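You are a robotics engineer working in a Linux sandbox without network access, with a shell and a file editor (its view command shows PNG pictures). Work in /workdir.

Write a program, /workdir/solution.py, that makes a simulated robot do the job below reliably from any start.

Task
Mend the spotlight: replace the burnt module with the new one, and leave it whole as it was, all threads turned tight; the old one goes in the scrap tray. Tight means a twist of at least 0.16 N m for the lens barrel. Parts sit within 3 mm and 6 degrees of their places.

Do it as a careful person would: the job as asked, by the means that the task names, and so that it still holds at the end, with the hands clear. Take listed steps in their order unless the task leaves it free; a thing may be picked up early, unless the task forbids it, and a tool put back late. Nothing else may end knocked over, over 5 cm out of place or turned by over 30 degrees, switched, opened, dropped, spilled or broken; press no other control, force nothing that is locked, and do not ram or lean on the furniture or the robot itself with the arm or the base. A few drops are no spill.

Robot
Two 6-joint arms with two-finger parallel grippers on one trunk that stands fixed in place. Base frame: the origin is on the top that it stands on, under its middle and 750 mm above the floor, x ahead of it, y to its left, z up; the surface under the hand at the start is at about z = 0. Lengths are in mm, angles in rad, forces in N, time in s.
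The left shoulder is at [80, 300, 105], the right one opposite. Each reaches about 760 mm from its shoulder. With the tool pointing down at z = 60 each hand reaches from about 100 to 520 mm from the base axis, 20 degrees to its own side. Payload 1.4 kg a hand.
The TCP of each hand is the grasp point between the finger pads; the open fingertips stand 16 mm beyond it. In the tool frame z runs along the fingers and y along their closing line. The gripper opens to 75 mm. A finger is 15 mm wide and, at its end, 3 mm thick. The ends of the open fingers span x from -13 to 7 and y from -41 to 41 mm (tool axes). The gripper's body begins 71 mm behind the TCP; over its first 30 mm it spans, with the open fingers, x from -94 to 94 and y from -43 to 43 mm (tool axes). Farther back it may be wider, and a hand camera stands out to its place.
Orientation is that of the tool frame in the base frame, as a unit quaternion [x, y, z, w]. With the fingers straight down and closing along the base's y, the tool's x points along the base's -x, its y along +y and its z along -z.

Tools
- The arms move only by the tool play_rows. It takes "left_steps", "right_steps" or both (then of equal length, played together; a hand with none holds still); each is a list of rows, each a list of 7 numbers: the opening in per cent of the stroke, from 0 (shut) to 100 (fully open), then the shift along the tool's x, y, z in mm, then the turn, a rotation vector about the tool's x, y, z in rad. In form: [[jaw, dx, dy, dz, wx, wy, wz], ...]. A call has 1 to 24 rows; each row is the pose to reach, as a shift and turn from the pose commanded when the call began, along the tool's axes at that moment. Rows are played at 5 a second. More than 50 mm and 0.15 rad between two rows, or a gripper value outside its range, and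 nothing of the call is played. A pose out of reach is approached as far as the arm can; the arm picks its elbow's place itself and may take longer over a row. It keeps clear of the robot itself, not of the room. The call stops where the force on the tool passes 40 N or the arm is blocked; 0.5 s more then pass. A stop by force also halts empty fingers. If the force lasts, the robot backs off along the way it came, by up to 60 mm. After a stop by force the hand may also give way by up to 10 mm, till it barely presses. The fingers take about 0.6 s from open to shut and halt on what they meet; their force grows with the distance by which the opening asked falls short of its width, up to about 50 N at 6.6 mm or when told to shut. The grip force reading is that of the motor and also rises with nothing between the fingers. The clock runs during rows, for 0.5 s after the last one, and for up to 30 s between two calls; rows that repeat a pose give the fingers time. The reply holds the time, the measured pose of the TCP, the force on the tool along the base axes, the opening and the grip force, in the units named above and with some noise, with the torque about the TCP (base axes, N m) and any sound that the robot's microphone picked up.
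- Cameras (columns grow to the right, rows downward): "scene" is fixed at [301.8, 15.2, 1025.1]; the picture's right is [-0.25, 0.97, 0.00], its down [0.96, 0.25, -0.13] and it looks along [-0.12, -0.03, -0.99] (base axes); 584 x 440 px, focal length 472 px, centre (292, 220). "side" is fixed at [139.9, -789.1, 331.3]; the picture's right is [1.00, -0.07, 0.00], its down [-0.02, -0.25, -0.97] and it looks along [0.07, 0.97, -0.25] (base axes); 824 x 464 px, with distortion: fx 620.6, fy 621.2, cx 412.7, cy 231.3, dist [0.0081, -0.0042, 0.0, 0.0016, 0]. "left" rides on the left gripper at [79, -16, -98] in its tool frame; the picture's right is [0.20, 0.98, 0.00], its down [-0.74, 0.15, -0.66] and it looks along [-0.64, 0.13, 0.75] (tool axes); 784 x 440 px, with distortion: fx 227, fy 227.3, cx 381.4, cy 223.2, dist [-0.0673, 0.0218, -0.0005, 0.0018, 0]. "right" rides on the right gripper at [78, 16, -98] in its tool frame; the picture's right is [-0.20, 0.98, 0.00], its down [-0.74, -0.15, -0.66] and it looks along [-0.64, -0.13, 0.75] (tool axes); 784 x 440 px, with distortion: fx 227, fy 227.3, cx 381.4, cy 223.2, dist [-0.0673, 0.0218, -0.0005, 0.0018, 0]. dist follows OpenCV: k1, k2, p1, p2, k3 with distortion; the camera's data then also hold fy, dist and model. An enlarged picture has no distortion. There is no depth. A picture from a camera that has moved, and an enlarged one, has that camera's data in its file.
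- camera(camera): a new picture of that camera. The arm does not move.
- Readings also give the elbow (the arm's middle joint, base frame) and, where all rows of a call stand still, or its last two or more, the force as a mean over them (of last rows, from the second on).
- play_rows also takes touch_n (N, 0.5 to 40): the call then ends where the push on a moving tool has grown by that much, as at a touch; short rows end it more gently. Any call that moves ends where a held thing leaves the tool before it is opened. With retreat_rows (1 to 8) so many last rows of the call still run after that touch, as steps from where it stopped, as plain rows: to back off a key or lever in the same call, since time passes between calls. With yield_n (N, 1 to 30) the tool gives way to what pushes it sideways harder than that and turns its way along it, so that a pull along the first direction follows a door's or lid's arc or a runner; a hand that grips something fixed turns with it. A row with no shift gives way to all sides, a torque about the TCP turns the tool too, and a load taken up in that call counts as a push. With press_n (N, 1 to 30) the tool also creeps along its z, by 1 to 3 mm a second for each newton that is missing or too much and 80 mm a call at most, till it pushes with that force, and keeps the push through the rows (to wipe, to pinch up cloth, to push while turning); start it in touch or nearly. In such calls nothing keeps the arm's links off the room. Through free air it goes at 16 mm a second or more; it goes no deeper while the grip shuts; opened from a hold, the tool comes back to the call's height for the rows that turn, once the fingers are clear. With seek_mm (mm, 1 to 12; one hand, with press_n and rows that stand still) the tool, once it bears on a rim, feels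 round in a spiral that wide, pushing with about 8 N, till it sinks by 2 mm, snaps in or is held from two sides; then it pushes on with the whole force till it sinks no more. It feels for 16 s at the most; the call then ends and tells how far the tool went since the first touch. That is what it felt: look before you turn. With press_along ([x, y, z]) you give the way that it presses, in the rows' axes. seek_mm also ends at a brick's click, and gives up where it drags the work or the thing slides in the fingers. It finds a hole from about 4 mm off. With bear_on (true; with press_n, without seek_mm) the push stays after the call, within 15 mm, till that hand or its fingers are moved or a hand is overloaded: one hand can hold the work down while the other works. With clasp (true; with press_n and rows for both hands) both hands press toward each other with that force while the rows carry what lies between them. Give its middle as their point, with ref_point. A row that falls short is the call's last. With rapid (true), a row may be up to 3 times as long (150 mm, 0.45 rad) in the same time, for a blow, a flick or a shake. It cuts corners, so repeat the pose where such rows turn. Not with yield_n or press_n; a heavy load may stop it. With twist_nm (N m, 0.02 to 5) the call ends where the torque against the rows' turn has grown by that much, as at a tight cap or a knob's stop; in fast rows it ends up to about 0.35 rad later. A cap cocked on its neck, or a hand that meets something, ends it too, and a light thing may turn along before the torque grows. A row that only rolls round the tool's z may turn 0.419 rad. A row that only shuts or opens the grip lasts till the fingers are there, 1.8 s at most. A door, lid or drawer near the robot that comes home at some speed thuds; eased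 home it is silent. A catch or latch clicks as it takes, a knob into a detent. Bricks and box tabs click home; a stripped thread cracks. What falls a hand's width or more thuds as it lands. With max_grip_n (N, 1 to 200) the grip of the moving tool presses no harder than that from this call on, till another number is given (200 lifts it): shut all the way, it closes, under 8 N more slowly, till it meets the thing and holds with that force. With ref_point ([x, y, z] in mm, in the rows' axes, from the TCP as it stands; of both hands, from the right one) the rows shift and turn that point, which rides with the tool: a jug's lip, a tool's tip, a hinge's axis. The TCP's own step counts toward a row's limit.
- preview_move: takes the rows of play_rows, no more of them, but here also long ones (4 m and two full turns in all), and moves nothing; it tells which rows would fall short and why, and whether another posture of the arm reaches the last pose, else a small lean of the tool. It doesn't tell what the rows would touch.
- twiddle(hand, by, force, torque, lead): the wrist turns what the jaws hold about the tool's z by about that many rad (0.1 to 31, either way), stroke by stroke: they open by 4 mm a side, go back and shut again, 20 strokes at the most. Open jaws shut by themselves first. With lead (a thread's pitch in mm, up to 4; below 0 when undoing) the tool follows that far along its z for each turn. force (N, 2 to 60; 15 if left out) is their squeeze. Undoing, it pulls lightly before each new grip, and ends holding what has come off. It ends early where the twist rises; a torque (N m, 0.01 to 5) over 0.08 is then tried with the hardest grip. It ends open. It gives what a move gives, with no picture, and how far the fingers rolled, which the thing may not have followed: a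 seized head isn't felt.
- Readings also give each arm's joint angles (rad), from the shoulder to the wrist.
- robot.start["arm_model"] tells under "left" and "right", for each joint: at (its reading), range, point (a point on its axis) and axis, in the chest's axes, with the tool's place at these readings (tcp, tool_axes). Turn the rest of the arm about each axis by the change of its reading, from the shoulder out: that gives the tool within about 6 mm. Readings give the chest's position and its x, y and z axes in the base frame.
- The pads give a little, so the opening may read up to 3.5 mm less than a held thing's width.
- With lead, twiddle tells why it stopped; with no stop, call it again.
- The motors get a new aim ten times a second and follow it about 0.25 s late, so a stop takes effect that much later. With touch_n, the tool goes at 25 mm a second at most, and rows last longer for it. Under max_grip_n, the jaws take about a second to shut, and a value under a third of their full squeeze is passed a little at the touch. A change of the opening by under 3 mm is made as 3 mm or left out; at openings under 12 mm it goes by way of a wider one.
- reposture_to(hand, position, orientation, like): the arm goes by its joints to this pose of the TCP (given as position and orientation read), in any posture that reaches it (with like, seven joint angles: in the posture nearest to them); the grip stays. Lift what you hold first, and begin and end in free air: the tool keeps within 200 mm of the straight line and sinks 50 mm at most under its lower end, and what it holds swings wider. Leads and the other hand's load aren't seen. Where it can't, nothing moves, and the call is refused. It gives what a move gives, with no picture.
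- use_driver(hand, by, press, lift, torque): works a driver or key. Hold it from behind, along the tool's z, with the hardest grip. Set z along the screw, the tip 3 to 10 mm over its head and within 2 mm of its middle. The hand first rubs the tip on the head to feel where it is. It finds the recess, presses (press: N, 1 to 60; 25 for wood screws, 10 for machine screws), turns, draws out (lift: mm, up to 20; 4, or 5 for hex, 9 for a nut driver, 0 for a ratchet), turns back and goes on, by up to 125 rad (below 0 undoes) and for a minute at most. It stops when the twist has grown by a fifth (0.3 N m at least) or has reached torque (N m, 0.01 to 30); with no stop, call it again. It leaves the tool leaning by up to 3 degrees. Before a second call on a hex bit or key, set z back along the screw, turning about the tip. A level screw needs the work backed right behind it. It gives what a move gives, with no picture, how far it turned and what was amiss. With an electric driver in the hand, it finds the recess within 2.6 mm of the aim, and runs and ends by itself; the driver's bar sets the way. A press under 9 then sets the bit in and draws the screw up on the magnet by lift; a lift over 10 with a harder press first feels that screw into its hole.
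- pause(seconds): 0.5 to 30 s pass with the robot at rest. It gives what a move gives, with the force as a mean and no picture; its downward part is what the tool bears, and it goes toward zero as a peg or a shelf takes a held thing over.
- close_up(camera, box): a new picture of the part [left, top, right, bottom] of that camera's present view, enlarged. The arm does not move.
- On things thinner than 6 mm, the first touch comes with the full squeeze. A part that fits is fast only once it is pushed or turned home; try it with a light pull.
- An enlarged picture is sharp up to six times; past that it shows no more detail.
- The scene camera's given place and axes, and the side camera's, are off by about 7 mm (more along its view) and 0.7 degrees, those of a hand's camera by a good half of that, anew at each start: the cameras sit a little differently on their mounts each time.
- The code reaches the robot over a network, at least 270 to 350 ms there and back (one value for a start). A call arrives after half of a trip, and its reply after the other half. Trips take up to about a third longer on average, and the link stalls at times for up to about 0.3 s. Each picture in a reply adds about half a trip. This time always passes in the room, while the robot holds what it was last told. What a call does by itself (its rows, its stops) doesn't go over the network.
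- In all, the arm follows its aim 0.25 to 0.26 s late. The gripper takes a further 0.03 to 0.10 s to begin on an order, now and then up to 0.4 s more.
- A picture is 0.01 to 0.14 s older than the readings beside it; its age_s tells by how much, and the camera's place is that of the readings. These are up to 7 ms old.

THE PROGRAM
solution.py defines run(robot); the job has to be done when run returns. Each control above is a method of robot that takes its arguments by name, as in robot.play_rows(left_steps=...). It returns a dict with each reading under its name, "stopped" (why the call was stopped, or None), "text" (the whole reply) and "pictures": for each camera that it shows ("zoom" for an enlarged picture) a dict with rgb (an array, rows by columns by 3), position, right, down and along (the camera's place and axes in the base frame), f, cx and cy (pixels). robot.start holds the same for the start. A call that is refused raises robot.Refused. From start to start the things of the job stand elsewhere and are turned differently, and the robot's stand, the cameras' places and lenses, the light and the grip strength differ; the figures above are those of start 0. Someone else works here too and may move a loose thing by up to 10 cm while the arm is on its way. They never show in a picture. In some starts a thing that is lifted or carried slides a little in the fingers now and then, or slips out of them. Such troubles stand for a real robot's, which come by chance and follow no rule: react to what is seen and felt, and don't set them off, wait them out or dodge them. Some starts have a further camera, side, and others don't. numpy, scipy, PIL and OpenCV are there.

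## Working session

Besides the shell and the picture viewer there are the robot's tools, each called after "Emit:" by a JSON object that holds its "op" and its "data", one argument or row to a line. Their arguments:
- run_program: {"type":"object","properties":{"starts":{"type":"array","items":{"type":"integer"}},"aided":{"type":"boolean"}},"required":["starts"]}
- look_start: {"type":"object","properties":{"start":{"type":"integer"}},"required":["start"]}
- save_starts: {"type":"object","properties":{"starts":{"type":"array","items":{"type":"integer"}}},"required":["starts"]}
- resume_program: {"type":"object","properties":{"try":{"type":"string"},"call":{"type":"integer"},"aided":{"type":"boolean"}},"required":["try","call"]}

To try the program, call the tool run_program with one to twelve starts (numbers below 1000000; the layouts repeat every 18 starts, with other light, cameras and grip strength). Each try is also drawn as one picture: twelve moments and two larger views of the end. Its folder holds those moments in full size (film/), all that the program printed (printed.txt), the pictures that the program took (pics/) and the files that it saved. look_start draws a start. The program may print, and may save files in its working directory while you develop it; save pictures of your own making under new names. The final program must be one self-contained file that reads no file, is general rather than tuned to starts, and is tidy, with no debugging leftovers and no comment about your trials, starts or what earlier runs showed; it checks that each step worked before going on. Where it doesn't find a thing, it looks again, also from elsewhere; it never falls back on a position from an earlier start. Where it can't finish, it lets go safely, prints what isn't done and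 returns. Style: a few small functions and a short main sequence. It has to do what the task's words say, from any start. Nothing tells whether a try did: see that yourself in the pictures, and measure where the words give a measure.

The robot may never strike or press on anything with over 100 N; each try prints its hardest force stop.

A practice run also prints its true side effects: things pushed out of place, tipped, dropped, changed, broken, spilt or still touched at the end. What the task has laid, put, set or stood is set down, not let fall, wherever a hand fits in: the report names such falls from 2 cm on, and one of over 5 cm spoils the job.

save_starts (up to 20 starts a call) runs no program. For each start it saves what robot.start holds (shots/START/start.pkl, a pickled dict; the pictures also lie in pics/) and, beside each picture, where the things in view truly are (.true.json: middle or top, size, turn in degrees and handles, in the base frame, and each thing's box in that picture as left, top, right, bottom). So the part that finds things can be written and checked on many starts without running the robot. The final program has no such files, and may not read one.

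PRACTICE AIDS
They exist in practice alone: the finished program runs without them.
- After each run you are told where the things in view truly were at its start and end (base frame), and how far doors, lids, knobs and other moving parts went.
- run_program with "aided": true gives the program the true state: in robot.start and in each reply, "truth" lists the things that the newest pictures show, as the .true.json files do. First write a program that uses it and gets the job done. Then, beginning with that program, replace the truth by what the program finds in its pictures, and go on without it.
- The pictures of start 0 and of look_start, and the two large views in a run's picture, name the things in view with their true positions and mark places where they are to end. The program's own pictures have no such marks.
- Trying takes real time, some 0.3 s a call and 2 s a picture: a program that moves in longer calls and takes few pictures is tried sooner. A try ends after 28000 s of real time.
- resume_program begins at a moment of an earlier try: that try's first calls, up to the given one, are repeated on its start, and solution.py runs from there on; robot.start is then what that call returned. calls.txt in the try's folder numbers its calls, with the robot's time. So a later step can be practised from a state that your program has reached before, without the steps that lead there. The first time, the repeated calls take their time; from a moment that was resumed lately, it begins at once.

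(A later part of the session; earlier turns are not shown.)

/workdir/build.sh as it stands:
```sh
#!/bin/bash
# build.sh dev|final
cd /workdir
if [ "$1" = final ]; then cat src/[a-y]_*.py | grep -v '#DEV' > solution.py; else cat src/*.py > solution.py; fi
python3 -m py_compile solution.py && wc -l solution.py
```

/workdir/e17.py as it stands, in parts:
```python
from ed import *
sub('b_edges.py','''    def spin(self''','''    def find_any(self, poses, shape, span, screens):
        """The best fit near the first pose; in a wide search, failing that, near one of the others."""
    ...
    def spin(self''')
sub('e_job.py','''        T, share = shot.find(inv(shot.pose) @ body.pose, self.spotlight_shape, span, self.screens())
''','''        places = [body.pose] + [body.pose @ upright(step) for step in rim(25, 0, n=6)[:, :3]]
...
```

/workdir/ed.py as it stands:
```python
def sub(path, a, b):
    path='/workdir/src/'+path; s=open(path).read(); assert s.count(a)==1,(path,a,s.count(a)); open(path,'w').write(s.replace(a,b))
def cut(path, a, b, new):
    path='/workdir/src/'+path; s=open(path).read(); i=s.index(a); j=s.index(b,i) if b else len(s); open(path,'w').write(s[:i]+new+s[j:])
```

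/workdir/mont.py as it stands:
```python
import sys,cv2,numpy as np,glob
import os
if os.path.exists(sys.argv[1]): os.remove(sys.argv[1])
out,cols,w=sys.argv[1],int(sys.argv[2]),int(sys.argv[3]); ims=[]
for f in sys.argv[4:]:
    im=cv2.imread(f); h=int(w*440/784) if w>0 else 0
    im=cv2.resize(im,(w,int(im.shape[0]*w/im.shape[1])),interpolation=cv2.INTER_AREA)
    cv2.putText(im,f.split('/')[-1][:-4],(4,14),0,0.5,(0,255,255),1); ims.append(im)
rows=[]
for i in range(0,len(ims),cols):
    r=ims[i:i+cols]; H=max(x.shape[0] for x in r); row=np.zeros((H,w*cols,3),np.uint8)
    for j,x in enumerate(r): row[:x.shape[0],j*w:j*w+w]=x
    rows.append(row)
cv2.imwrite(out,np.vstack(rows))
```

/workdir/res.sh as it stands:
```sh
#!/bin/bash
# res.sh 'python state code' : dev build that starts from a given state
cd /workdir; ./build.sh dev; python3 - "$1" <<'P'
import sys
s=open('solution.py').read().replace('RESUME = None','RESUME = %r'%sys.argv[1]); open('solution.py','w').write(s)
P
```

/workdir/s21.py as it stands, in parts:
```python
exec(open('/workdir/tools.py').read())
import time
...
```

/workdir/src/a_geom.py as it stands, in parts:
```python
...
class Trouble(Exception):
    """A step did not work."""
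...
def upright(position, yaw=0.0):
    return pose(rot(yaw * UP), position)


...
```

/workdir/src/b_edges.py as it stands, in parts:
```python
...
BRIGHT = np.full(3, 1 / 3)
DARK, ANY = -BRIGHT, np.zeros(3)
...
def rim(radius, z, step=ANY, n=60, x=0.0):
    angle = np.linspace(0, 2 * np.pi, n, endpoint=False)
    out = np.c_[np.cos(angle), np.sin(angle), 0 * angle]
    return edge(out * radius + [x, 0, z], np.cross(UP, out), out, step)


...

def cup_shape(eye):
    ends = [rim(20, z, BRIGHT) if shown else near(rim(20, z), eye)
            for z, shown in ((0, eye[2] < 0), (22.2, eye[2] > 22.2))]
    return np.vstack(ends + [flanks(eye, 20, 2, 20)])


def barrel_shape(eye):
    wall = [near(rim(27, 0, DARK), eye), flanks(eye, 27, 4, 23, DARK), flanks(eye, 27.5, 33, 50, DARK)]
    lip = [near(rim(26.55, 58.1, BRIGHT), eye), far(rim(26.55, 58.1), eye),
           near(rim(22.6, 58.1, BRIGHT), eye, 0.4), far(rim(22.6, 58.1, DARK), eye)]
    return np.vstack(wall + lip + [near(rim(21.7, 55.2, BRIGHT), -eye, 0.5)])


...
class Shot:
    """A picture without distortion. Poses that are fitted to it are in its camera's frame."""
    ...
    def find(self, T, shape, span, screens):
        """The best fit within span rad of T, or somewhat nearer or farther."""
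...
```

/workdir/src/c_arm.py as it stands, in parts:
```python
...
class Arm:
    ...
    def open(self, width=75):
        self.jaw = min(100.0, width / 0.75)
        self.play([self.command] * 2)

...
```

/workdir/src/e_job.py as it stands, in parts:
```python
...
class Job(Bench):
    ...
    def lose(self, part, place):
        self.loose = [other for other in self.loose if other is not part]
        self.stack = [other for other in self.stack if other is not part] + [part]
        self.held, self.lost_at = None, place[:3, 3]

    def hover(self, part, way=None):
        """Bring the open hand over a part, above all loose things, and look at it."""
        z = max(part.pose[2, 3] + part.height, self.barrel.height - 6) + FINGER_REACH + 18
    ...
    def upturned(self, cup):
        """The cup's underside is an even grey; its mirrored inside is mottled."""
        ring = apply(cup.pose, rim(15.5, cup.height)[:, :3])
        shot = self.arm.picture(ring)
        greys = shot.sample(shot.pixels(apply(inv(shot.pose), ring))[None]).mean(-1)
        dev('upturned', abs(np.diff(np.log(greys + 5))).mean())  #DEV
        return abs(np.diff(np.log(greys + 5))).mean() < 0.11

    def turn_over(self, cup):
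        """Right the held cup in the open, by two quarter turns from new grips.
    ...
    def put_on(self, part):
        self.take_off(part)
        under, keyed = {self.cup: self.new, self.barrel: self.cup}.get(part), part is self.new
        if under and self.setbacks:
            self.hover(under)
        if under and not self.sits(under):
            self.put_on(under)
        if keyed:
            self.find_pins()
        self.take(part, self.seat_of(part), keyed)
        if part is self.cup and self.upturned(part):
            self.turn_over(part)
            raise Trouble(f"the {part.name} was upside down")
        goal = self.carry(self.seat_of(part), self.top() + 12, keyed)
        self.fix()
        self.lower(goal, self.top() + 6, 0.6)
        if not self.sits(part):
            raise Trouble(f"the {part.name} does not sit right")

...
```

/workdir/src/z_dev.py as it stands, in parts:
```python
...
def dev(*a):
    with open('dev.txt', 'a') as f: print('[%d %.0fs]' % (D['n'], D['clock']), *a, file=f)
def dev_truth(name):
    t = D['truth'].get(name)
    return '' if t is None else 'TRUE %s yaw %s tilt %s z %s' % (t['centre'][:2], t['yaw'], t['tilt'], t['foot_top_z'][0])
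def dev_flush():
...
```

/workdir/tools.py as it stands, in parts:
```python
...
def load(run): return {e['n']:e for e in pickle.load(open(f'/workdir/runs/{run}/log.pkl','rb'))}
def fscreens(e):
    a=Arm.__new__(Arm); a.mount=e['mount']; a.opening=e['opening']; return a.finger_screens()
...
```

```bash
cd /workdir; grep -v -E "find (body|tray|lens|burnt|new)" runs/033_start132/dev.txt | cut -c1-210 > /tmp/d.txt; sed -n 1,34p /tmp/d.txt; echo ...; n=$(grep -n upturned /tmp/d.txt | head -1 | cut -d: -f1); sed -n "$((n-1)),$((n+62))p" /tmp/d.txt
```

```text
[0 0s] STEP take_off reflector cup
[0 0s] find reflector cup 1.1907216 [ 272. -198.    0.] [107.06 110.19 112.09] next 0.51355
[0 233s]    play r 2  p [ 269.2 -448.2  157.8] lag [-0.1  0.2 -0.1] [-0.2 -0.2 -0. ] F [-1.0, 0.6, -0.5] Mz -0.03 open 74.9
[1 233s] mount right [ 83.21  15.96 -99.64] [0.49, 0.5, 0.52, 0.99, 0.99, 0.99, 0.5]
[1 235s]    play r 2  p [ 269.1 -448.   157.8] lag [ 0.   0.  -0.1] [-0.4 -0.3  0.1] F [-0.9, 1.7, -0.8] Mz 0.01 open 63.0
[1 240s]    play r 19  p [ 268.9 -198.5   94. ] lag [ 0.8 -0.6 -6.4] [-1.1 -0.7  0.5] F [-0.1, -0.9, 0.8] Mz -0.01 open 63.0
[2 240s] see reflector cup 0.98 [-1.6 15.5  7.8] [ -7.1 -27.8 -81.1]  TRUE [271.0, -180.0] yaw 106.0 tilt 151 z -3.0
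[2 240s] plan reflector cup [(-0.15, 'right', 101, 20), (-0.4, 'right', 101, 30)]
[2 246s]    play r 2  p [ 268.7 -198.6   93.6] lag [ 1.  -0.5 -6. ] [-1.1 -0.7  0.5] F [0.3, -0.2, 0.8] Mz -0.01 open 63.0
[2 250s]    play r 17  p [ 271.3 -186.    94.5] lag [-0.4  1.  -6.9] [-0.5  0.2  0.4] F [-1.3, -0.5, 1.0] Mz 0.0 open 63.0
[3 250s] see reflector cup 0.82 [-4.8 -6.9 -0. ] [-1.5  1.1 -0.9]  TRUE [271.0, -180.0] yaw 106.0 tilt 151 z -3.0
[3 254s]    play r 13  p [ 261.1 -181.5   51.9] lag [-0.4 -0.6 -7.7] [-0.9  0.1 -0.3] F [-0.5, 0.4, 0.0] Mz -0.03 open 63.0
[4 254s] see reflector cup 0.75 [ 2.1 -0.7 -0.6] [ 0.2 -0.3 -0.5]  TRUE [271.0, -180.0] yaw 106.0 tilt 151 z -3.0
[4 257s]    play r 7  p [ 261.7 -182.7   30.5] lag [ 1.  -1.8 -7.4] [-1.4  0.2 -0.3] F [0.3, 0.7, 0.3] Mz -0.01 open 63.0
[5 257s] see reflector cup 0.74 [ 1.6 -1.  -0.1] [ 0.1 -0.2 -0.6]  TRUE [271.0, -180.0] yaw 106.0 tilt 151 z -3.0
[5 260s]    play r 5  p [ 263.1 -184.5   25.3] lag [ 2.7 -2.2 -6. ] [-1.1 -0.4 -0.2] F [-0.3, -0.3, -0.1] Mz 0.06 open 63.0
[5 262s]    play r 3  p [ 264.  -184.8   25.3] lag [ 2.9 -2.2 -5. ] [-1.  -0.7  0.1] F [-0.9, -0.6, -0.1] Mz -0.01 open 63.0
[5 263s]    play r 2  p [ 264.4 -184.8   25.3] lag [ 3.1 -2.2 -4. ] [-0.9 -0.9 -0. ] F [-0.1, 0.4, 0.0] Mz -0.02 open 63.0
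[5 264s]    play r 2  p [ 265.6 -184.4   26.2] lag [ 2.1 -2.7 -3.9] [-0.9 -0.6  0. ] F [0.9, 0.4, -0.6] Mz -0.06 open 63.0
[5 265s]    play r 2  p [ 263.6 -185.1   26.1] lag [ 3.1 -0.6 -1.9] [-0.2 -0.7 -0.1] F [0.5, -0.2, 0.0] Mz 0.0 open 63.0
[5 268s]    play r 2 {'max_grip_n': 8} p [ 264.6 -185.2   27.5] lag [ 2.1 -0.5 -3.3] [-0.6 -0.5 -0. ] F [1.4, 0.1, -0.3] Mz 0.01 open 39.5
[5 270s]    play r 4  p [ 261.3 -186.3   53.5] lag [3.3 1.1 0.6] [ 0.  -0.5  0.1] F [-1.1, -0.2, -1.2] Mz 0.04 open 39.5
[6 270s] see reflector cup 0.52 [-3.   1.6  1.3] [-3.4  6.6 -5.7]  TRUE [265.0, -181.0] yaw 108.0 tilt 150 z 27.0
[7 270s] see reflector cup 0.83 [-3.6 -0.3  2.3] [-4.7  6.5 -5.9]  TRUE [265.0, -181.0] yaw 108.0 tilt 150 z 27.0
[7 277s]    play r 24  p [145.8 -58.5 139. ] lag [ 3.2  6.1 -2.3] [ 0.2 -0.6 -0.7] F [-0.3, -0.8, -1.2] Mz 0.02 open 39.5
[7 279s]    play r 5  p [167.4   7.6  77.3] lag [  3.1  -0.1 -10.2] [-1.  -0.2 -0.4] F [0.3, -0.4, 0.3] Mz -0.02 open 39.5
[8 279s] see reflector cup 0.83 [ 0.1  0.2 -0.1] [ 0.  -0.1  0. ]  TRUE [169.0, 13.0] yaw 77.0 tilt 166 z 54.0
[8 279s]    miss [  3.   -0.7 -10.1] [-1.  -0.1 -0.4]
[8 284s]    play r 24 {'touch_n': 5} p [167.8   9.4  22.1] lag [  2.7  -1.9 -25.4] [-0.9 -0.3 -0.4] F [-0.1, -0.3, -0.3] Mz 0.0 open 39.5 stopped in row 21 (right hand): the force on the tool changed by as much
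[9 284s] see reflector cup 0.73 [0.  0.  0.1] [0.7 0.2 1.6]  TRUE [170.0, 14.0] yaw 77.0 tilt 166 z -1.0
[9 287s]    play r 2  p [168.1   9.3  22.1] lag [-0.3  0.1  0. ] [0.  0.1 0.2] F [-0.4, 0.9, 0.2] Mz -0.03 open 55.6
[9 288s]    play r 3  p [168.2   7.3  46.4] lag [-0.4  2.1  5.4] [ 0.5 -0.1  0.2] F [0.5, -0.3, -0.3] Mz 0.03 open 55.6
[10 288s] see reflector cup 0.96 [-0.9  0.4  0.4] [ 1.1  3.9 -0. ]  
[10 294s]    play r 24  p [ 283.7 -428.4  123.9] lag [ 2.3  0.2 -0.4] [0.8 0.2 0.4] F [-0.3, 0.6, -0.9] Mz -0.01 open 55.6
...
[36 435s] see reflector cup 0.72 [0.4 0.  0.2] [ 0.3 -0.1 -0.6]  TRUE [169.0, 9.0] yaw 78.0 tilt 180 z 19.0
[37 435s] upturned 0.02229469
[37 442s]    play r 24  p [ 305.8 -341.7   72.2] lag [-0.1 -2.  -3.8] [-0.1  0.8 -0.8] F [0.5, -1.4, 1.1] Mz 0.01 open 39.5
[37 443s]    play r 1  p [ 304.5 -341.4   71. ] lag [ 1.2 -2.3 -2.6] [-0.1  0.6 -0.9] F [0.7, -0.1, -0.1] Mz 0.02 open 39.5
[38 443s] see reflector cup 0.98 [ 0.4 -0.2  0.1] [-0.4  0.  -0. ]  TRUE [308.0, -318.0] yaw -28.0 tilt 179 z 51.0
[38 443s]    miss [-0.1 -2.3 -2.4] [ 0.2  0.7 -1. ]
[38 449s]    play r 24 {'touch_n': 5} p [ 306.1 -342.    17.9] lag [ -0.1  -1.7 -20.2] [-0.2  0.6 -0.6] F [0.1, 1.2, 0.0] Mz 0.0 open 39.5 stopped in row 21 (right hand): the force on the tool changed by as muc
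[39 449s] see reflector cup 1.00 [-0.5 -0.1  0.8] [-0.5  1.2 -0. ]  TRUE [309.0, -319.0] yaw -28.0 tilt 180 z 0.0
[39 450s]    play r 2  p [ 305.9 -342.2   17.9] lag [0.2 0.2 0. ] [0. 0. 0.] F [-0.4, -0.2, -1.0] Mz -0.01 open 56.3
[39 452s]    play r 3  p [ 303.6 -342.5   43.6] lag [2.3 0.5 3.9] [-0.1 -1.   0.1] F [0.6, 0.4, -0.3] Mz 0.04 open 56.3
[40 452s] see reflector cup 0.98 [-0.4 -0.5  0.8] [-0.7  0.3 -0. ]  
[40 452s] plan reflector cup [(0.75, 'right', -10, 38), (0.72, 'right', -25, 38), (0.72, 'right', 5, 38)]
[40 454s]    play r 2  p [ 303.6 -342.7   44.2] lag [2.4 0.7 3.4] [ 0.1 -1.1  0.2] F [0.7, 0.5, -0.7] Mz -0.01 open 62.3
[40 457s]    play r 10  p [ 305.3 -343.3   90. ] lag [-0.3  1.  -2.6] [ 0.  -0.5  0.2] F [0.5, -0.2, -0.2] Mz 0.01 open 62.3
[41 457s] see reflector cup 0.98 [ 0.8  1.6 -0.6] [ 0.5 -0.2 -0. ]  
[41 461s]    play r 13  p [ 305.9 -340.6   44.4] lag [-0.5  0.8 -3.3] [ 0.  -0.5  0.3] F [-0.4, -0.5, 0.8] Mz 0.02 open 62.3
[42 461s] see reflector cup 0.95 [ 0.6  0.  -0.1] [ 0.1 -0.  -0. ]  
[42 463s]    play r 7  p [ 306.5 -341.3   24.7] lag [-1.2  1.3 -4.1] [-0.1 -0.2  0.5] F [0.0, 0.1, 1.6] Mz -0.03 open 62.3
[43 463s] see reflector cup 0.96 [ 0.1 -0.6  0. ] [0.  0.  1.1]  
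[43 466s]    play r 5  p [ 305.  -341.6   19.2] lag [-0.2  1.6 -3.5] [-0.  -0.3  0.8] F [-0.5, 0.4, -0.3] Mz 0.01 open 62.3
[43 467s]    play r 2  p [ 304.9 -342.    19.2] lag [-0.   1.2 -1.7] [-0.  -0.1  0.4] F [-0.4, 0.1, 0.1] Mz -0.03 open 62.3
[43 469s]    play r 2 {'max_grip_n': 8} p [ 304.8 -342.1   18.9] lag [ 0.1  1.3 -1.4] [-0.1 -0.3  0.5] F [0.8, 0.1, 0.4] Mz 0.01 open 39.2
[43 471s]    play r 4  p [ 302.6 -341.8   39.8] lag [ 2.9 -0.2  4.9] [-0.  -1.2  0. ] F [-0.2, -1.1, -0.8] Mz 0.01 open 39.2
[44 471s] see reflector cup 0.95 [-0.8 -0.6  0.4] [ 0.7 -0.2 -0. ]  TRUE [307.0, -319.0] yaw -26.0 tilt 179 z 20.0
[44 477s]    play r 24  p [ 307.6 -344.1  138.2] lag [-1.2  2.1 -1.5] [ 1.2 -0.  -0.3] F [0.0, -0.5, 0.0] Mz 0.02 open 39.2
[44 479s]    play r 7  p [ 305.9 -343.4   52.5] lag [ 1.1  2.  -2.4] [ 1.  -0.1 -0.2] F [-0.1, 0.7, 1.2] Mz 0.01 open 38.5
[45 479s] see reflector cup 0.46 [ 0.  -0.3 -0.1] [-0.5  0.2  0.2]  TRUE [308.0, -314.0] yaw -129.0 tilt 113 z 20.0
[46 479s] see reflector cup 0.52 [-0.5  0.3 -8.4] [ 1.8 -1.1 -0.1]  TRUE [308.0, -314.0] yaw -129.0 tilt 113 z 20.0
[46 479s] TROUBLE the reflector cup is not where it should be
[46 479s] TROUBLE the right hand cannot bring the reflector cup to its place
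[46 494s]    play r 24  p [ 262.5 -447.4  136.8] lag [-1.1 -0.3 -0.4] [-0.6 -0.5  0.9] F [1.6, -0.9, -0.4] Mz -0.03 open 38.5
[46 496s]    play r 6  p [ 259.4 -465.5  160.8] lag [-0.1 -2.  -1.1] [ 0.2 -0.2  0.7] F [-0.5, 0.7, -0.7] Mz -0.06 open 38.5
[46 501s]    play r 24  p [ 315.1 -267.7  134.2] lag [-31.3  84.8   1.7] [-6.   2.3 38.8] F [0.5, -0.6, -0.3] Mz -0.03 open 38.5 right hand out of reach, approached as far as the arm can: row 18 (row 18: joint 
[46 501s] TROUBLE the right arm did not get where it was sent
[46 508s]    play r 20  p [ 262.3 -467.7  160.3] lag [-2.9  0.1 -0.5] [ 0.6 -0.6 -1.5] F [-0.3, -0.7, -1.2] Mz -0.01 open 38.5
[46 514s]    play r 24  p [ 306.5 -350.   136.3] lag [-0.8  2.5  0.5] [ 0.9 -1.2 -1.4] F [1.2, -1.1, 0.5] Mz 0.02 open 38.5
[46 516s]    play r 6  p [ 307.5 -345.1   53.2] lag [-0.5  3.6 -3.1] [ 1.5 -0.2 -1. ] F [0.5, 0.0, 0.4] Mz 0.01 open 38.5
[47 516s] see reflector cup 0.47 [ 0.  -0.3 -0.2] [-0.4  0.4  0.1]  TRUE [310.0, -317.0] yaw -128.0 tilt 113 z 20.0
[48 516s] see reflector cup 0.52 [-0.6  0.2 -8.6] [ 1.8 -0.6 -0.4]  TRUE [310.0, -317.0] yaw -128.0 tilt 113 z 20.0
[48 516s] TROUBLE the reflector cup is not where it should be
[48 529s]    play r 24  p [ 268.3 -448.3  138.4] lag [-5.3 -0.7 -1.9] [-0.2 -0.6 -0.7] F [1.3, -1.4, -0.2] Mz -0.02 open 38.5
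[48 531s]    play r 6  p [ 263.  -466.1  161.8] lag [-3.7 -1.5 -2.1] [ 0.5  0.2 -0.6] F [0.2, 1.0, -0.3] Mz -0.06 open 38.5
[48 538s]    play r 24  p [ 306.7 -349.7  135.7] lag [-0.9  2.4  1.1] [ 0.9 -1.1 -1.3] F [0.0, -1.4, 0.0] Mz -0.02 open 38.5
[48 540s]    play r 6  p [ 307.8 -345.1   53. ] lag [-0.8  3.6 -2.8] [ 1.2 -0.4 -1.2] F [0.6, -0.7, 0.5] Mz 0.03 open 38.5
[49 540s] see reflector cup 0.46 [ 0.  -0.3 -0.2] [-0.5  0.2  0.3]  TRUE [310.0, -317.0] yaw -128.0 tilt 113 z 20.0
[50 540s] see reflector cup 0.48 [-0.6  0.2 -8.5] [ 1.8 -1.   0.1]  TRUE [310.0, -317.0] yaw -128.0 tilt 113 z 20.0
[50 540s] TROUBLE the reflector cup is not where it should be
[50 552s]    play r 24  p [ 268.1 -448.7  138.3] lag [-4.9 -0.5 -1.8] [-0.2 -0.6 -0.6] F [1.6, -0.7, 1.0] Mz 0.02 open 38.5
[50 554s]    play r 6  p [ 263.1 -466.9  163.1] lag [-3.8 -0.6 -3.4] [ 0.5  0.1 -0.6] F [-0.3, 0.5, -1.5] Mz -0.01 open 38.5
[50 561s]    play r 24  p [ 306.4 -350.1  135.9] lag [-0.6  2.8  0.9] [ 0.9 -1.  -1.4] F [0.3, -0.5, 0.5] Mz 0.03 open 38.5
[50 563s]    play r 6  p [ 308.4 -345.7   53. ] lag [-1.4  4.1 -2.9] [ 1.2 -0.2 -1.3] F [-0.3, -0.7, 0.6] Mz 0.01 open 38.5
[51 563s] see reflector cup 0.45 [ 0.  -0.4 -0.2] [-0.5  0.2  0.3]  TRUE [311.0, -318.0] yaw -128.0 tilt 113 z 20.0
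[52 563s] see reflector cup 0.51 [-0.6  0.2 -8.6] [ 1.8 -0.9 -0.2]  TRUE [311.0, -318.0] yaw -128.0 tilt 113 z 20.0
[52 563s] TROUBLE the reflector cup is not where it should be
[52 575s]    play r 24  p [ 269.  -449.5  138.2] lag [-5.3 -0.1 -1.7] [-0.1 -0.5 -0.6] F [0.8, 0.0, 0.3] Mz -0.03 open 38.5
[52 577s]    play r 6  p [ 263.4 -466.8  161.8] lag [-4.1 -0.8 -2.1] [ 0.5  0.1 -0.6] F [-0.2, 0.5, -0.4] Mz 0.01 open 38.5
[52 584s]    play r 24  p [ 306.6 -350.   136. ] lag [-0.8  2.7  0.8] [ 0.7 -1.3 -1.4] F [0.8, -0.1, -0.2] Mz 0.05 open 38.5
[52 586s]    play r 6  p [ 308.2 -345.3   52.8] lag [-1.2  3.7 -2.7] [ 1.4 -0.  -1.3] F [-0.2, 0.4, 0.7] Mz -0.01 open 38.5
[53 586s] see reflector cup 0.44 [ 0.1 -0.3 -1.7] [-2.6  0.7  0.5]  TRUE [310.0, -317.0] yaw -124.0 tilt 115 z 18.0
[54 586s] see reflector cup 0.51 [ -0.6   0.3 -10.5] [ 0.2 -0.1 -0.2]  TRUE [310.0, -317.0] yaw -124.0 tilt 115 z 18.0
[54 586s] TROUBLE the reflector cup is not where it should be
[54 598s]    play r 24  p [ 268.7 -448.3  138.1] lag [-5.2 -1.1 -1.6] [-0.2 -0.8 -0.6] F [0.9, -0.8, 1.0] Mz 0.0 open 38.5
[54 600s]    play r 6  p [ 263.6 -466.7  162.7] lag [-4.3 -0.9 -3. ] [ 0.5  0.1 -0.8] F [-1.5, 0.3, -0.7] Mz -0.02 open 38.5
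[54 607s]    play r 24  p [ 306.8 -349.7  136.4] lag [-1.   2.4  0.4] [ 0.8 -1.1 -1.3] F [0.8, -0.5, 0.5] Mz 0.02 open 38.5
```

```bash
cd /workdir; python3 mont.py v/a.png 3 530 runs/033_start132/p0{04,06,09,36,45,46}.jpg
```

```text
(no output)
```

View /workdir/v/a.png

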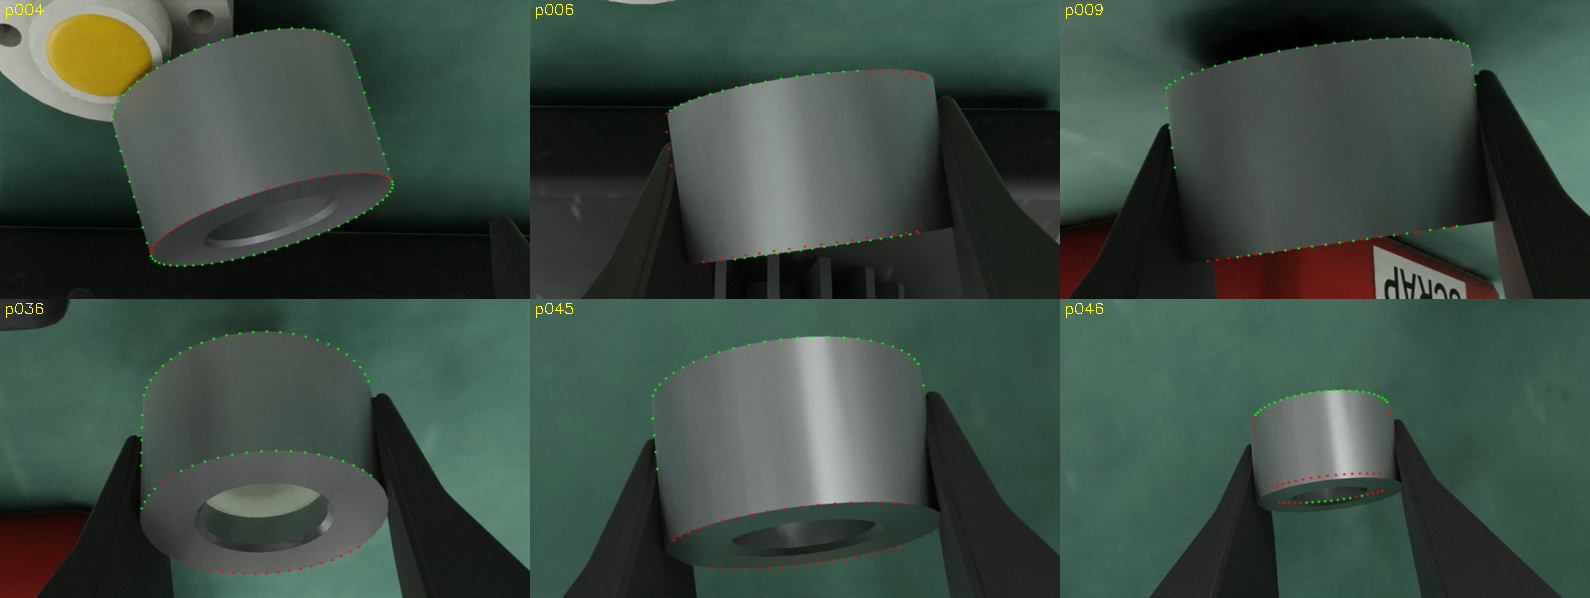

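```bash
cd /workdir; cat > e18.py <<'E'
from ed import *
sub('b_edges.py','''def cup_shape(eye):
    ends = [rim(20, z, BRIGHT) if shown''','''def cup_shape(eye, lip=BRIGHT):
    ends = [rim(20, z, lip) if shown''')
sub('b_edges.py','''def barrel_shape(eye):''','''def fallen_cup_shape(eye):
    """The cup with either end up: only its mouth has a bright lip."""
    return cup_shape(eye, ANY)


def barrel_shape(eye):''')
sub('e_job.py','''        self.held, self.lost_at = None, place[:3, 3]
''','''        self.held, self.lost_at = None, place[:3, 3]
        if part is self.cup:
            part.shape = fallen_cup_shape
''')
sub('e_job.py','''        if part is self.cup and self.upturned(part):
            self.turn_over(part)
            raise Trouble(f"the {part.name} was upside down")
''','''        if part is self.cup:
            if self.upturned(part):
                self.turn_over(part)
                raise Trouble(f"the {part.name} was upside down")
            part.shape = cup_shape
''')
E
python3 e18.py; ./build.sh dev; cat > s22.py <<'E'
exec(open('/workdir/tools.py').read())
out=[]
for run in sorted(glob.glob('runs/031_start13[3-9]'))+['runs/033_start132']:
    L=load(run[5:]); lines=[l for l in open(run+'/dev.txt') if 'see reflector cup' in l and ' at [' not in l and 'TRUE' in l]
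    for l in lines:
        e=L[int(l[1:].split()[0])]; s=Shot(e['pic']); s.pose=e['where']@e['mount']; t=e['truth']['reflector cup']; scr=fscreens(e)
        if 10<t['tilt']<170: continue
        z=t['foot_top_z'][0]; G=upright([*e['where'][:2,3],z if z>3 or e['where'][2,3]>30 else e['where'][2,3]-22])
        a,sa=s.find(inv(s.pose)@G,cup_shape,0.2,scr); b,sb=s.find(inv(s.pose)@G,fallen_cup_shape,0.2,scr)
        out.append((t['tilt'],sa,sb,norm(a[:3,3]-b[:3,3])))
o=np.array(out); u=o[o[:,0]<90]; print(len(u),np.percentile(u[:,1],[0,5,50]),np.percentile(u[:,2],[0,5,50]),np.percentile(u[:,3],[50,90,100])); print(u[(u[:,3]>2)|(u[:,2]<.7)]); print(o[o[:,0]>90])
E
python3 s22.py
```

```text
1338 solution.py
61 [0.88 0.94 0.98] [0.68 0.81 0.97] [0.01 0.85 1.76]
[[0.   0.95 0.68 0.52]]
[[180.     0.72   0.97   0.01]
 [179.     0.95   0.95   0.  ]
 [180.     1.     1.     0.  ]
 [179.     0.96   0.96   0.  ]]
```

```bash
cd /workdir; ./res.sh 'j.stack=[j.burnt]; j.loose=[j.new,j.barrel]; j.lose(j.cup,upright([300,-240,110.])); j.skip=1'
```

```text
1338 solution.py
```

Emit:
{"op": "resume_program", "data": {
  "try": "031_start132",
  "call": 109,
  "aided": true
}}

```text
start 132: the program ran to its end; ended at 1118 s after 443 calls; force stops 0; side effects: none; picture: runs/034_start132/film.png
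truly, at the start (base frame, mm): spotlight body middle [264.0, -79.0, 41.0], turned -87.0 degrees; new module middle [294.0, -197.0, 9.0], turned -170.0 degrees; reflector cup middle [264.0, -79.0, 96.0], turned -87.0 degrees; lens barrel middle [264.0, -79.0, 91.0], turned -87.0 degrees; burnt module middle [264.0, -79.0, 83.0], turned -87.0 degrees; scrap top [255.0, 140.0, 4.0], turned -87.0 degrees; scrap tray middle [255.0, 140.0, 14.0], turned -87.0 degrees; leaflet middle [565.0, 14.0, 133.0], turned -104.0 degrees; blue tote middle [625.0, -550.0, 50.0], turned -91.0 degrees
truly, at the end (base frame, mm): spotlight body middle [264.0, -79.0, 41.0], turned -87.0 degrees; new module middle [264.0, -78.0, 83.0], turned 93.0 degrees; reflector cup middle [264.0, -78.0, 96.0], turned -1.0 degrees; lens barrel middle [264.0, -79.0, 91.0], turned -124.0 degrees; burnt module middle [258.0, 141.0, 13.0], turned -67.0 degrees; scrap top [255.0, 140.0, 4.0], turned -87.0 degrees; scrap tray middle [255.0, 140.0, 14.0], turned -87.0 degrees; blue tote middle [625.0, -550.0, 50.0], turned -91.0 degrees
Setback: the reflector cup is not where it should be
Setback: the part slipped from the right hand
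Setback: the reflector cup is not where it should be
Setback: no hand can get at the reflector cup
Setback: the left arm did not get where it was sent
Setback: the left arm did not get where it was sent
Setback: the reflector cup is not where it should be
```

```bash
cd /workdir; grep -v -E "find (body|tray|lens|burnt|new)" runs/034_start132/dev.txt | cut -c1-190 > /tmp/d.txt; n=$(grep -n upturned /tmp/d.txt | head -1 | cut -d: -f1); sed -n "$((n+18)),$((n+62))p" /tmp/d.txt; grep -n -E "upturned|TROUBLE" /tmp/d.txt
```

```text
[63 661s]    play l 2  p [404.9 137.3  17.9] lag [-1.6 -1.5 -2.1] [-0.3  0.3 -0.3] F [-0.4, 0.0, 0.6] Mz 0.0 open 61.6
[63 665s]    play l 2 {'max_grip_n': 8} p [404.8 137.2  17.5] lag [-1.5 -1.4 -1.7] [-0.3  0.3 -0.3] F [-0.6, 0.4, 0.8] Mz 0.04 open 38.5
[63 666s]    play l 4  p [402.8 139.1  34.7] lag [ 3.1 -0.4  7.4] [-0.1 -1.4 -0.2] F [-0.5, 0.1, 0.1] Mz 0.0 open 38.5
[64 666s] see reflector cup 0.94 [ 1.1 -0.  -0.1] [ 0.1 -0.3 -0. ]  TRUE [396.0, 163.0] yaw 142.0 tilt 179 z 17.0
[64 672s]    play l 24  p [401.9 137.  136.8] lag [ 0.8 -1.5 -1.1] [-0.5  0.3  0.2] F [-2.2, 0.0, -1.1] Mz -0.01 open 38.5
[64 674s]    play l 14  p [403.  136.8 135.6] lag [ -0.2  -3.7 -84. ] [-20.8  21.6  37.6] F [-0.8, 0.0, 0.4] Mz -0.03 open 38.5 left hand out of reach, approached as far as the arm can: row 
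[64 674s] TROUBLE the left arm did not get where it was sent
[64 681s]    play l 24  p [254.3 464.7 157.5] lag [4.  3.6 1.7] [ 0.2 -0.4 -0.8] F [-1.6, -1.3, -0.6] Mz 0.04 open 38.5
[64 682s]    play l 2  p [254.2 464.9 157.6] lag [4.1 3.4 1.6] [ 0.1 -0.5 -0.8] F [0.2, -1.4, -1.0] Mz 0.0 open 38.5
[64 689s]    play l 24  p [307.9 249.2 132.6] lag [ 0.4 -2.6  2.4] [-0.5 -0.7 -0.5] F [1.1, 0.7, -0.4] Mz -0.02 open 38.5
[64 692s]    play l 13  p [402.1 148.3  51.3] lag [ 1.5  0.5 -1.8] [-0.6 -0.3 -0.6] F [1.5, 0.5, 0.2] Mz -0.01 open 38.5
[65 692s] see reflector cup 1.00 [-0.3 -0.9 -0.6] [ 2.9 -0.7  0.3]  TRUE [393.0, 170.0] yaw -44.0 tilt 116 z 13.0
[65 692s]    miss [ 1.4  0.4 -0.5] [-3.7  0.4 -1. ]
[65 694s]    play l 3  p [401.3 149.9  46.8] lag [ 3.4 -0.3  1.7] [-0.7 -0.3 -0.6] F [-1.1, 0.1, 0.7] Mz 0.04 open 38.5
[66 694s] see reflector cup 0.94 [-0.1 -0.  -0.1] [-0.  0. -0.]  TRUE [392.0, 171.0] yaw -42.0 tilt 113 z 9.0
[66 694s]    miss [ 2.4 -1.   4.2] [-0.2 -0.1  0.3]
[66 698s]    play l 19 {'touch_n': 5} p [401.9 149.   29.1] lag [  2.8   0.6 -32.9] [ 0.5 -0.9 -1. ] F [-0.9, -0.3, 0.4] Mz 0.03 open 38.5 stopped in row 12 (left hand): the force on the too
[67 698s] see reflector cup 0.95 [0.  0.  0.2] [ 0.5 -0.2 -0.1]  TRUE [394.0, 171.0] yaw -41.0 tilt 112 z -8.0
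[67 700s]    play l 2  p [402.6 149.8  29.3] lag [-0.7 -0.8 -0.2] [ 0.   0.1 -0.2] F [-0.9, -0.2, 0.1] Mz 0.03 open 55.6
[67 701s]    play l 3  p [401.  149.7  51.9] lag [ 0.5 -0.7  6.8] [ 0.  -0.9 -0.1] F [0.1, -0.9, -0.7] Mz 0.0 open 55.6
[68 701s] see reflector cup 0.90 [0.3 0.7 1.3] [ 0.1  1.1 -0. ]  TRUE [397.0, 179.0] yaw -20.0 tilt 90 z -8.0
[68 705s]    play l 24  p [310.5 230.3 121.2] lag [ -1.4 125.8  -0.8] [ 13.   -8.9 -12.5] F [-1.6, -0.7, -1.3] Mz 0.01 open 55.6 left hand out of reach, approached as far as the arm can: row
[68 705s] TROUBLE the left arm did not get where it was sent
[68 708s]    play l 2  p [310.5 230.4 121.2] lag [ 0.  -0.1 -0.1] [0.  0.2 0.2] F [-1.8, -0.5, -0.1] Mz 0.05 open 71.8
[68 714s]    play l 24  p [281.1 442.1 120.7] lag [-3.7 -0.3  1.6] [ 0.5 -0.5  0.3] F [-0.4, -0.5, -0.1] Mz 0.03 open 71.8
[68 716s]    play l 7  p [261.2 470.3 156.1] lag [-2.7 -2.2  3.2] [ 0.1 -0.2  0.3] F [0.2, -0.4, -0.2] Mz 0.03 open 71.8
[68 716s] find reflector cup 1.1452647 [398. 160.   0.] [137.   141.06 138.9 ] next 0.41422665
[68 719s]    play l 2  p [253.7 486.4 156.9] lag [-2.5 -2.   3. ] [ 0.1 -0.3  0.2] F [0.4, -0.7, 0.4] Mz 0.03 open 61.6
[68 725s]    play l 24  p [220.2 -11.9 123.7] lag [ 5.2 -6.2  1.3] [ 0.  -0.3  0.3] F [-0.4, 0.6, -1.1] Mz 0.0 open 61.6
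[68 727s]    play l 5  p [260.6 -94.5 127.4] lag [ 6.2 -3.3 -0.9] [ 0.5 -0.   0.3] F [-1.1, 1.8, -0.9] Mz 0.02 open 61.6
[69 727s] fix 0.88 [ -6.2 -36.    3.9] [-2.6 -2.8 -4.2]
[70 727s] fix 0.87 [ 0.1 -0.1  0.1] [-0. -0.  0.]
[70 727s] see new module 0.95 [-0.2  0.  -0.2] [-0.2 -0.2 -0.4] at [-0.2  0.  73.8] [-0.2 -0.2 -0.4] TRUE [264.0, -79.0] yaw 93.0 tilt 0 z 74.0
[70 727s] plan reflector cup [(0.98, 'left', -38, 20), (0.94, 'left', 7, 20), (0.93, 'left', -8, 20)]
[70 730s]    play l 2  p [ 254.8 -130.6  131.5] lag [ 5.9 -3.3 -1. ] [ 0.5 -0.   0.3] F [-0.7, 1.0, -0.4] Mz 0.0 open 61.6
[70 735s]    play l 19  p [397.6 164.8  90.1] lag [-0.4 -2.  -3.3] [-0.5  0.5  0.3] F [0.2, 0.5, 0.7] Mz -0.03 open 61.6
[71 735s] see reflector cup 0.31 [ 12.7 -21.2  -8.2] [-1.7 -2.5 -1.8]  TRUE [397.0, 179.0] yaw -20.0 tilt 90 z -8.0
[71 735s] TROUBLE the reflector cup is not where it should be
[71 739s]    play l 2  p [398.  164.5  89.4] lag [-0.8 -1.7 -2.6] [-0.4  0.6  0.1] F [0.0, -1.5, 1.1] Mz 0.0 open 74.5
[71 744s]    play l 22  p [262.3 467.9 158.4] lag [-3.7  0.1  1.1] [-0.3  0.4  1.1] F [-1.1, -1.6, -0.5] Mz 0.04 open 74.5
[71 744s] find reflector cup 1.1199639 [398. 160.   0.] [135.93 140.01 137.91] next 0.4110477
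[71 747s]    play l 2  p [254.5 484.9 158.9] lag [-3.4 -0.4  1. ] [-0.3  0.4  1. ] F [-1.8, -0.5, -0.9] Mz -0.01 open 61.6
[71 752s]    play l 21  p [394.9 161.9  91.1] lag [ 0.8 -0.9 -3.5] [0.3 0.3 0.7] F [1.0, 0.0, 0.5] Mz 0.0 open 61.6
[72 752s] see reflector cup 0.92 [-3.6 35.6 13.4] [ 58.7 -72.3  48.6]  TRUE [397.0, 179.0] yaw -20.0 tilt 90 z -8.0
[72 752s] plan reflector cup [(0.77, 'left', 60, 20), (0.66, 'left', 60, 10), (0.52, 'left', 70, 10)]
35:[12 286s] TROUBLE the reflector cup is not where it should be
107:[28 408s] TROUBLE the part slipped from the right hand
189:[45 526s] TROUBLE the reflector cup is not where it should be
213:[50 581s] TROUBLE no hand can get at the reflector cup
238:[57 630s] upturned 0.016560756
262:[64 674s] TROUBLE the left arm did not get where it was sent
278:[68 705s] TROUBLE the left arm did not get where it was sent
293:[71 735s] TROUBLE the reflector cup is not where it should be
355:[86 853s] upturned 0.34560278
```

```bash
cd /workdir; sed -n '28,38p;101,116p;181,216p' /tmp/d.txt | cut -c1-170; grep "out of reach" runs/034_start132/dev.txt | cut -c150-420
```

```text
[8 281s]    play r 24 {'touch_n': 5} p [171.2  11.3  17.9] lag [  1.5   1.3 -32.5] [-0.3 -0.2 -0.1] F [-0.3, 0.1, -0.5] Mz 0.01 open 39.2 stopped in row 18 (right hand): 
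[9 281s] see reflector cup 0.23 [-1.7  6.  -6.5] [1.2 2.1 1.1]  TRUE [173.0, 12.0] yaw 84.0 tilt 179 z 0.0
[10 281s] see reflector cup 0.77 [ 1.1 10.4 22.1] [12.9 -1.6  0.4]  TRUE [174.0, 12.0] yaw 84.0 tilt 179 z 0.0
[10 284s]    play r 2  p [171.4  11.4  18. ] lag [-0.2 -0.1 -0.1] [-0.  -0.2 -0. ] F [0.3, -0.2, -0.6] Mz 0.0 open 56.3
[10 286s]    play r 3  p [171.9  10.2  44.6] lag [-0.7  1.1  3. ] [ 0.1 -0.2  0.1] F [-0.1, 0.3, -0.7] Mz 0.01 open 56.3
[11 286s] see reflector cup 0.33 [ -2.5 -16.5   7.4] [-0.3  0.8 -1.7]  TRUE [174.0, 11.0] yaw 84.0 tilt 180 z 0.0
[12 286s] see reflector cup 0.49 [19.6  2.6 11.4] [ 5.6  1.  -6.4]  TRUE [174.0, 11.0] yaw 84.0 tilt 180 z 0.0
[12 286s] TROUBLE the reflector cup is not where it should be
[12 291s]    play r 2  p [171.7  10.   45.1] lag [-0.5  1.3  2.5] [ 0.3 -0.2  0. ] F [0.3, 0.3, 0.4] Mz -0.03 open 72.4
[12 297s]    play r 24  p [ 294.8 -406.   139.1] lag [ 0.6 -4.1  0.6] [-0.4  0.1  0.1] F [-0.6, 1.1, -1.5] Mz -0.02 open 72.4
[12 299s]    play r 6  p [ 259.1 -463.7  158.7] lag [-0.3 -3.7  1.3] [-0.4  0.5  0.1] F [-0.1, 0.3, -0.8] Mz -0.04 open 72.4
[28 400s]    play r 3  p [ 294.2 -223.2   17.3] lag [-3.3  0.5  2.2] [ 0.2 -0.5 -0.3] F [0.2, 0.2, 0.4] Mz -0.02 open 59.8
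[28 401s]    play r 3  p [ 294.3 -223.6   18. ] lag [-2.9  0.6  3.1] [ 0.2 -0.8 -0.4] F [-0.1, -0.7, -1.0] Mz 0.04 open 59.8
[28 402s]    play r 2  p [ 295.  -223.1   20.4] lag [-3.1  0.1  1.9] [ 0.  -0.4 -0.5] F [-0.1, -0.6, 0.5] Mz -0.03 open 59.8
[28 404s]    play r 2  p [ 295.2 -223.5   20.4] lag [-1.7  0.4  0.9] [ 0.  -0.2 -0.2] F [-1.6, -0.3, -0.3] Mz 0.01 open 59.8
[28 406s]    play r 2 {'max_grip_n': 20} p [ 295.  -223.8   20.4] lag [-1.5  0.7  0.9] [ 0.  -0.4 -0.2] F [-0.7, -0.1, 1.1] Mz 0.0 open 37.1
[28 408s]    play r 3  p [ 295.9 -223.2   40.5] lag [-0.5 -0.3  3.8] [ 0.3 -0.8 -0.4] F [-0.2, -0.4, -0.5] Mz 0.02 open 25.2 stopped in row 3 (right hand): the held thing
[28 408s] TROUBLE the part slipped from the right hand
[28 411s]    play r 2  p [ 295.6 -223.5   40.4] lag [0.3 0.3 0.1] [ 0.1 -0.2 -0. ] F [0.1, 0.7, -0.5] Mz -0.01 open 16.1
[28 417s]    play r 24  p [ 257.1 -448.2  122.7] lag [ 0.1 -2.5  0.4] [-0.1  0.3 -0.7] F [-1.3, 0.6, -0.7] Mz 0.03 open 16.1
[28 419s]    play r 5  p [ 258.8 -464.9  159.6] lag [ 0.3 -2.6  0. ] [ 0.1  0.3 -0.4] F [-0.7, 0.5, -0.4] Mz -0.04 open 16.1
[28 419s] find reflector cup 1.6646821 [178. -10.   0.] [106.51 111.51 110.86] next 1.1889048
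[28 422s]    play r 2  p [ 263.3 -444.6  158.8] lag [-0.1 -2.2  0. ] [ 0.1  0.2 -0.5] F [-0.3, 1.8, -0.1] Mz 0.0 open 59.5
[28 426s]    play r 19  p [ 298.1 -216.6   90.9] lag [-0.5 -0.2 -3.3] [-0.6 -0.   0.7] F [0.4, 0.0, 0.0] Mz -0.01 open 59.5
[29 426s] see new module 0.98 [-7.9 22.7 -2. ] [1.9 1.7 4.9]  TRUE [295.0, -197.0] yaw -170.0 tilt 0 z 0.0
[29 431s]    play r 18  p [ 257.7 -466.   160.7] lag [ 1.1 -1.4 -0.7] [0.4 0.2 0.3] F [-1.0, 1.0, -1.4] Mz 0.02 open 59.5
[29 431s] find reflector cup 1.6580558 [178. -10.   0.] [106.65 111.6  110.97] next 0.5011065
[43 514s] find reflector cup 1.6608697 [176. -10.   0.] [106.73 111.68 111.16] next 0.5022916
[43 514s] plan reflector cup [(0.57, 'left', -69, 20), (0.54, 'left', -84, 20), (0.54, 'left', -54, 20)]
[43 517s]    play l 2  p [259.3 468.7 159.3] lag [-0.1  0.   0. ] [0. 0. 0.] F [0.5, 0.0, -0.4] Mz -0.01 open 74.9
[44 517s] mount left [ 81.52 -16.88 -93.5 ] [0.48, 0.95, 0.95, 0.95, 0.56, 0.48, 0.34]
[44 519s]    play l 2  p [259.3 468.7 159.3] lag [-0.1  0.   0. ] [0. 0. 0.] F [0.4, 0.1, -0.6] Mz 0.03 open 61.9
[44 525s]    play l 24  p [171.8  -4.9 123.3] lag [ 3.3 -2.8  0.2] [-0.3 -0.4  0.2] F [-1.2, 1.8, -0.3] Mz -0.03 open 61.9
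[44 526s]    play l 3  p [173.7  -9.   92.9] lag [ 1.4  1.3 -5.3] [ 0.5 -0.   0. ] F [-0.2, -0.1, -0.2] Mz 0.03 open 61.9
[45 526s] see reflector cup 0.97 [ 2.5 42.8 -3.2] [2.9 2.2 5.2]  TRUE [174.0, 11.0] yaw 84.0 tilt 180 z 0.0
[45 526s] TROUBLE the reflector cup is not where it should be
[45 530s]    play l 2  p [173.8  -8.8  92.5] lag [ 1.3  1.1 -4.9] [ 0.6 -0.2  0.1] F [-0.7, -0.4, 0.8] Mz 0.04 open 74.9
[45 536s]    play l 24  p [258.3 466.5 158.7] lag [0.5 1.1 1.3] [-0.4 -0.1 -0.4] F [-0.8, -0.6, -2.0] Mz 0.01 open 74.9
[45 537s]    play l 2  p [258.5 466.9 158.9] lag [0.3 0.7 1.1] [-0.4 -0.1 -0.4] F [0.5, -0.5, -0.4] Mz 0.03 open 74.9
[45 537s] find reflector cup 1.6610038 [176. -10.   0.] [107.24 112.07 111.55] next 0.5039668
[45 540s]    play l 2  p [258.2 466.7 159.1] lag [0.6 0.9 0.9] [-0.3 -0.  -0.2] F [0.3, -1.4, -0.8] Mz 0.03 open 61.9
[45 546s]    play l 24  p [173.8  -9.1 119.8] lag [ 1.3  1.4 -6.2] [ 0.6 -0.1 -0. ] F [-0.3, -1.1, 0.9] Mz -0.03 open 61.9
[45 547s]    play l 2  p [173.5  -9.5  92.9] lag [ 1.6  1.8 -5.3] [ 0.6 -0.2 -0. ] F [-0.5, -0.7, 0.6] Mz -0.02 open 61.9
[46 547s] see reflector cup 0.98 [ 2.5 42.4 -2.9] [2.8 2.3 4.9]  TRUE [174.0, 11.0] yaw 84.0 tilt 180 z 0.0
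[46 549s]    play l 2  p [173.5  -9.4  92.7] lag [ 1.6  1.7 -5.1] [ 0.6 -0.2 -0. ] F [0.2, -0.5, 0.6] Mz 0.01 open 61.9
[46 552s]    play l 13  p [266.9 -96.3 144.6] lag [ 0.6 -1.3 -1.9] [ 0.3  0.6 -0.6] F [-1.0, 1.2, -0.6] Mz 0.04 open 61.9
[47 552s] fix 0.91 [ -6.2 -36.5   4.1] [-2.8 -3.  -4.2]
[48 552s] fix 0.88 [ 0.2 -0.1  0. ] [-0.  -0.1  0.1]
[48 552s] see reflector cup 0.74 [  2.1  -4.  -28.5] [-0.3 -0.2  0.1] at [ 2.1 -4.  56.5] [-0.3 -0.2  0.1] TRUE [174.0, 11.0] yaw 84.0 tilt 180 z 0.0
[48 552s] newcomer 2.8 [156.  -4.   0.]
[48 561s]    play l 24  p [312.  360.2 137.7] lag [-0.1  2.1  1.3] [0.3 0.2 0.8] F [-1.6, -0.9, -0.6] Mz -0.02 open 61.9
[48 563s]    play l 8  p [260.3 466.1 159.2] lag [-1.8  2.   0.2] [-0.3  0.4  0.5] F [-0.8, 0.1, -0.4] Mz -0.03 open 61.9
[48 565s]    play r 2  p [ 258.4 -466.2  157.3] lag [ 0.7 -1.2  2.4] [ 0.1 -0.1  0.1] F [0.0, -0.3, 0.1] Mz 0.01 open 61.9
[48 570s]    play r 24  p [ 269.7 -150.6  138.2] lag [-0.3  0.9  1.6] [ 0.1 -0.   0.9] F [-0.4, 0.2, 0.1] Mz -0.04 open 61.9
[48 573s]    play r 11  p [221.1 -51.7  91.8] lag [-1.3 -0.  -4.3] [-0.5  0.4  0.7] F [0.0, -0.7, -0.3] Mz -0.01 open 61.9
[49 573s] see reflector cup 0.88 [ 28.5 -12.6 -25.3] [-1.1  0.6 -3.9]  TRUE [174.0, 11.0] yaw 84.0 tilt 180 z 0.0
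[49 576s]    play r 2  p [221.  -51.8  91.7] lag [-1.2  0.1 -4.2] [-0.5  0.4  0.7] F [0.0, 0.2, 0.9] Mz 0.0 open 61.9
[49 581s]    play r 22  p [314.2 -49.5  93.1] lag [ 2.2 -2.  -5.7] [-0.8  0.3 -0.5] F [-0.4, 0.3, 0.1] Mz 0.02 open 61.9
[50 581s] see reflector cup 0.70 [ -3.2 -26.8 -28. ] [ 18.  -17.  -47.9]  TRUE [174.0, 11.0] yaw 84.0 tilt 180 z 0.0
[50 581s] TROUBLE no hand can get at the reflector cup
[50 586s]    play r 2  p [313.8 -49.6  92.6] lag [ 2.6 -1.9 -5.2] [-0.8  0.2 -0.5] F [-0.4, -0.1, 1.1] Mz 0.02 open 74.9
[50 592s]    play r 24  p [ 257.9 -466.3  156.1] lag [ 1.2 -1.1  3.6] [-0.1 -0.2 -0. ] F [-0.3, 1.7, -0.9] Mz -0.05 open 74.9
[50 593s]    play r 1  p [ 257.9 -466.4  156.1] lag [ 1.2 -1.   3.6] [-0.1 -0.2 -0. ] F [-1.7, 0.4, -1.0] Mz -0.04 open 74.9
h, approached as far as the arm can: row 3 (row 3: joint 4 at its end (1 is at the shoulder); short by 2.0 mm and 0.087 rad)
ch, approached as far as the arm can: row 12 (row 12: joint 4 at its end (1 is at the shoulder); short by 10.0 mm and 0.035 rad)
```

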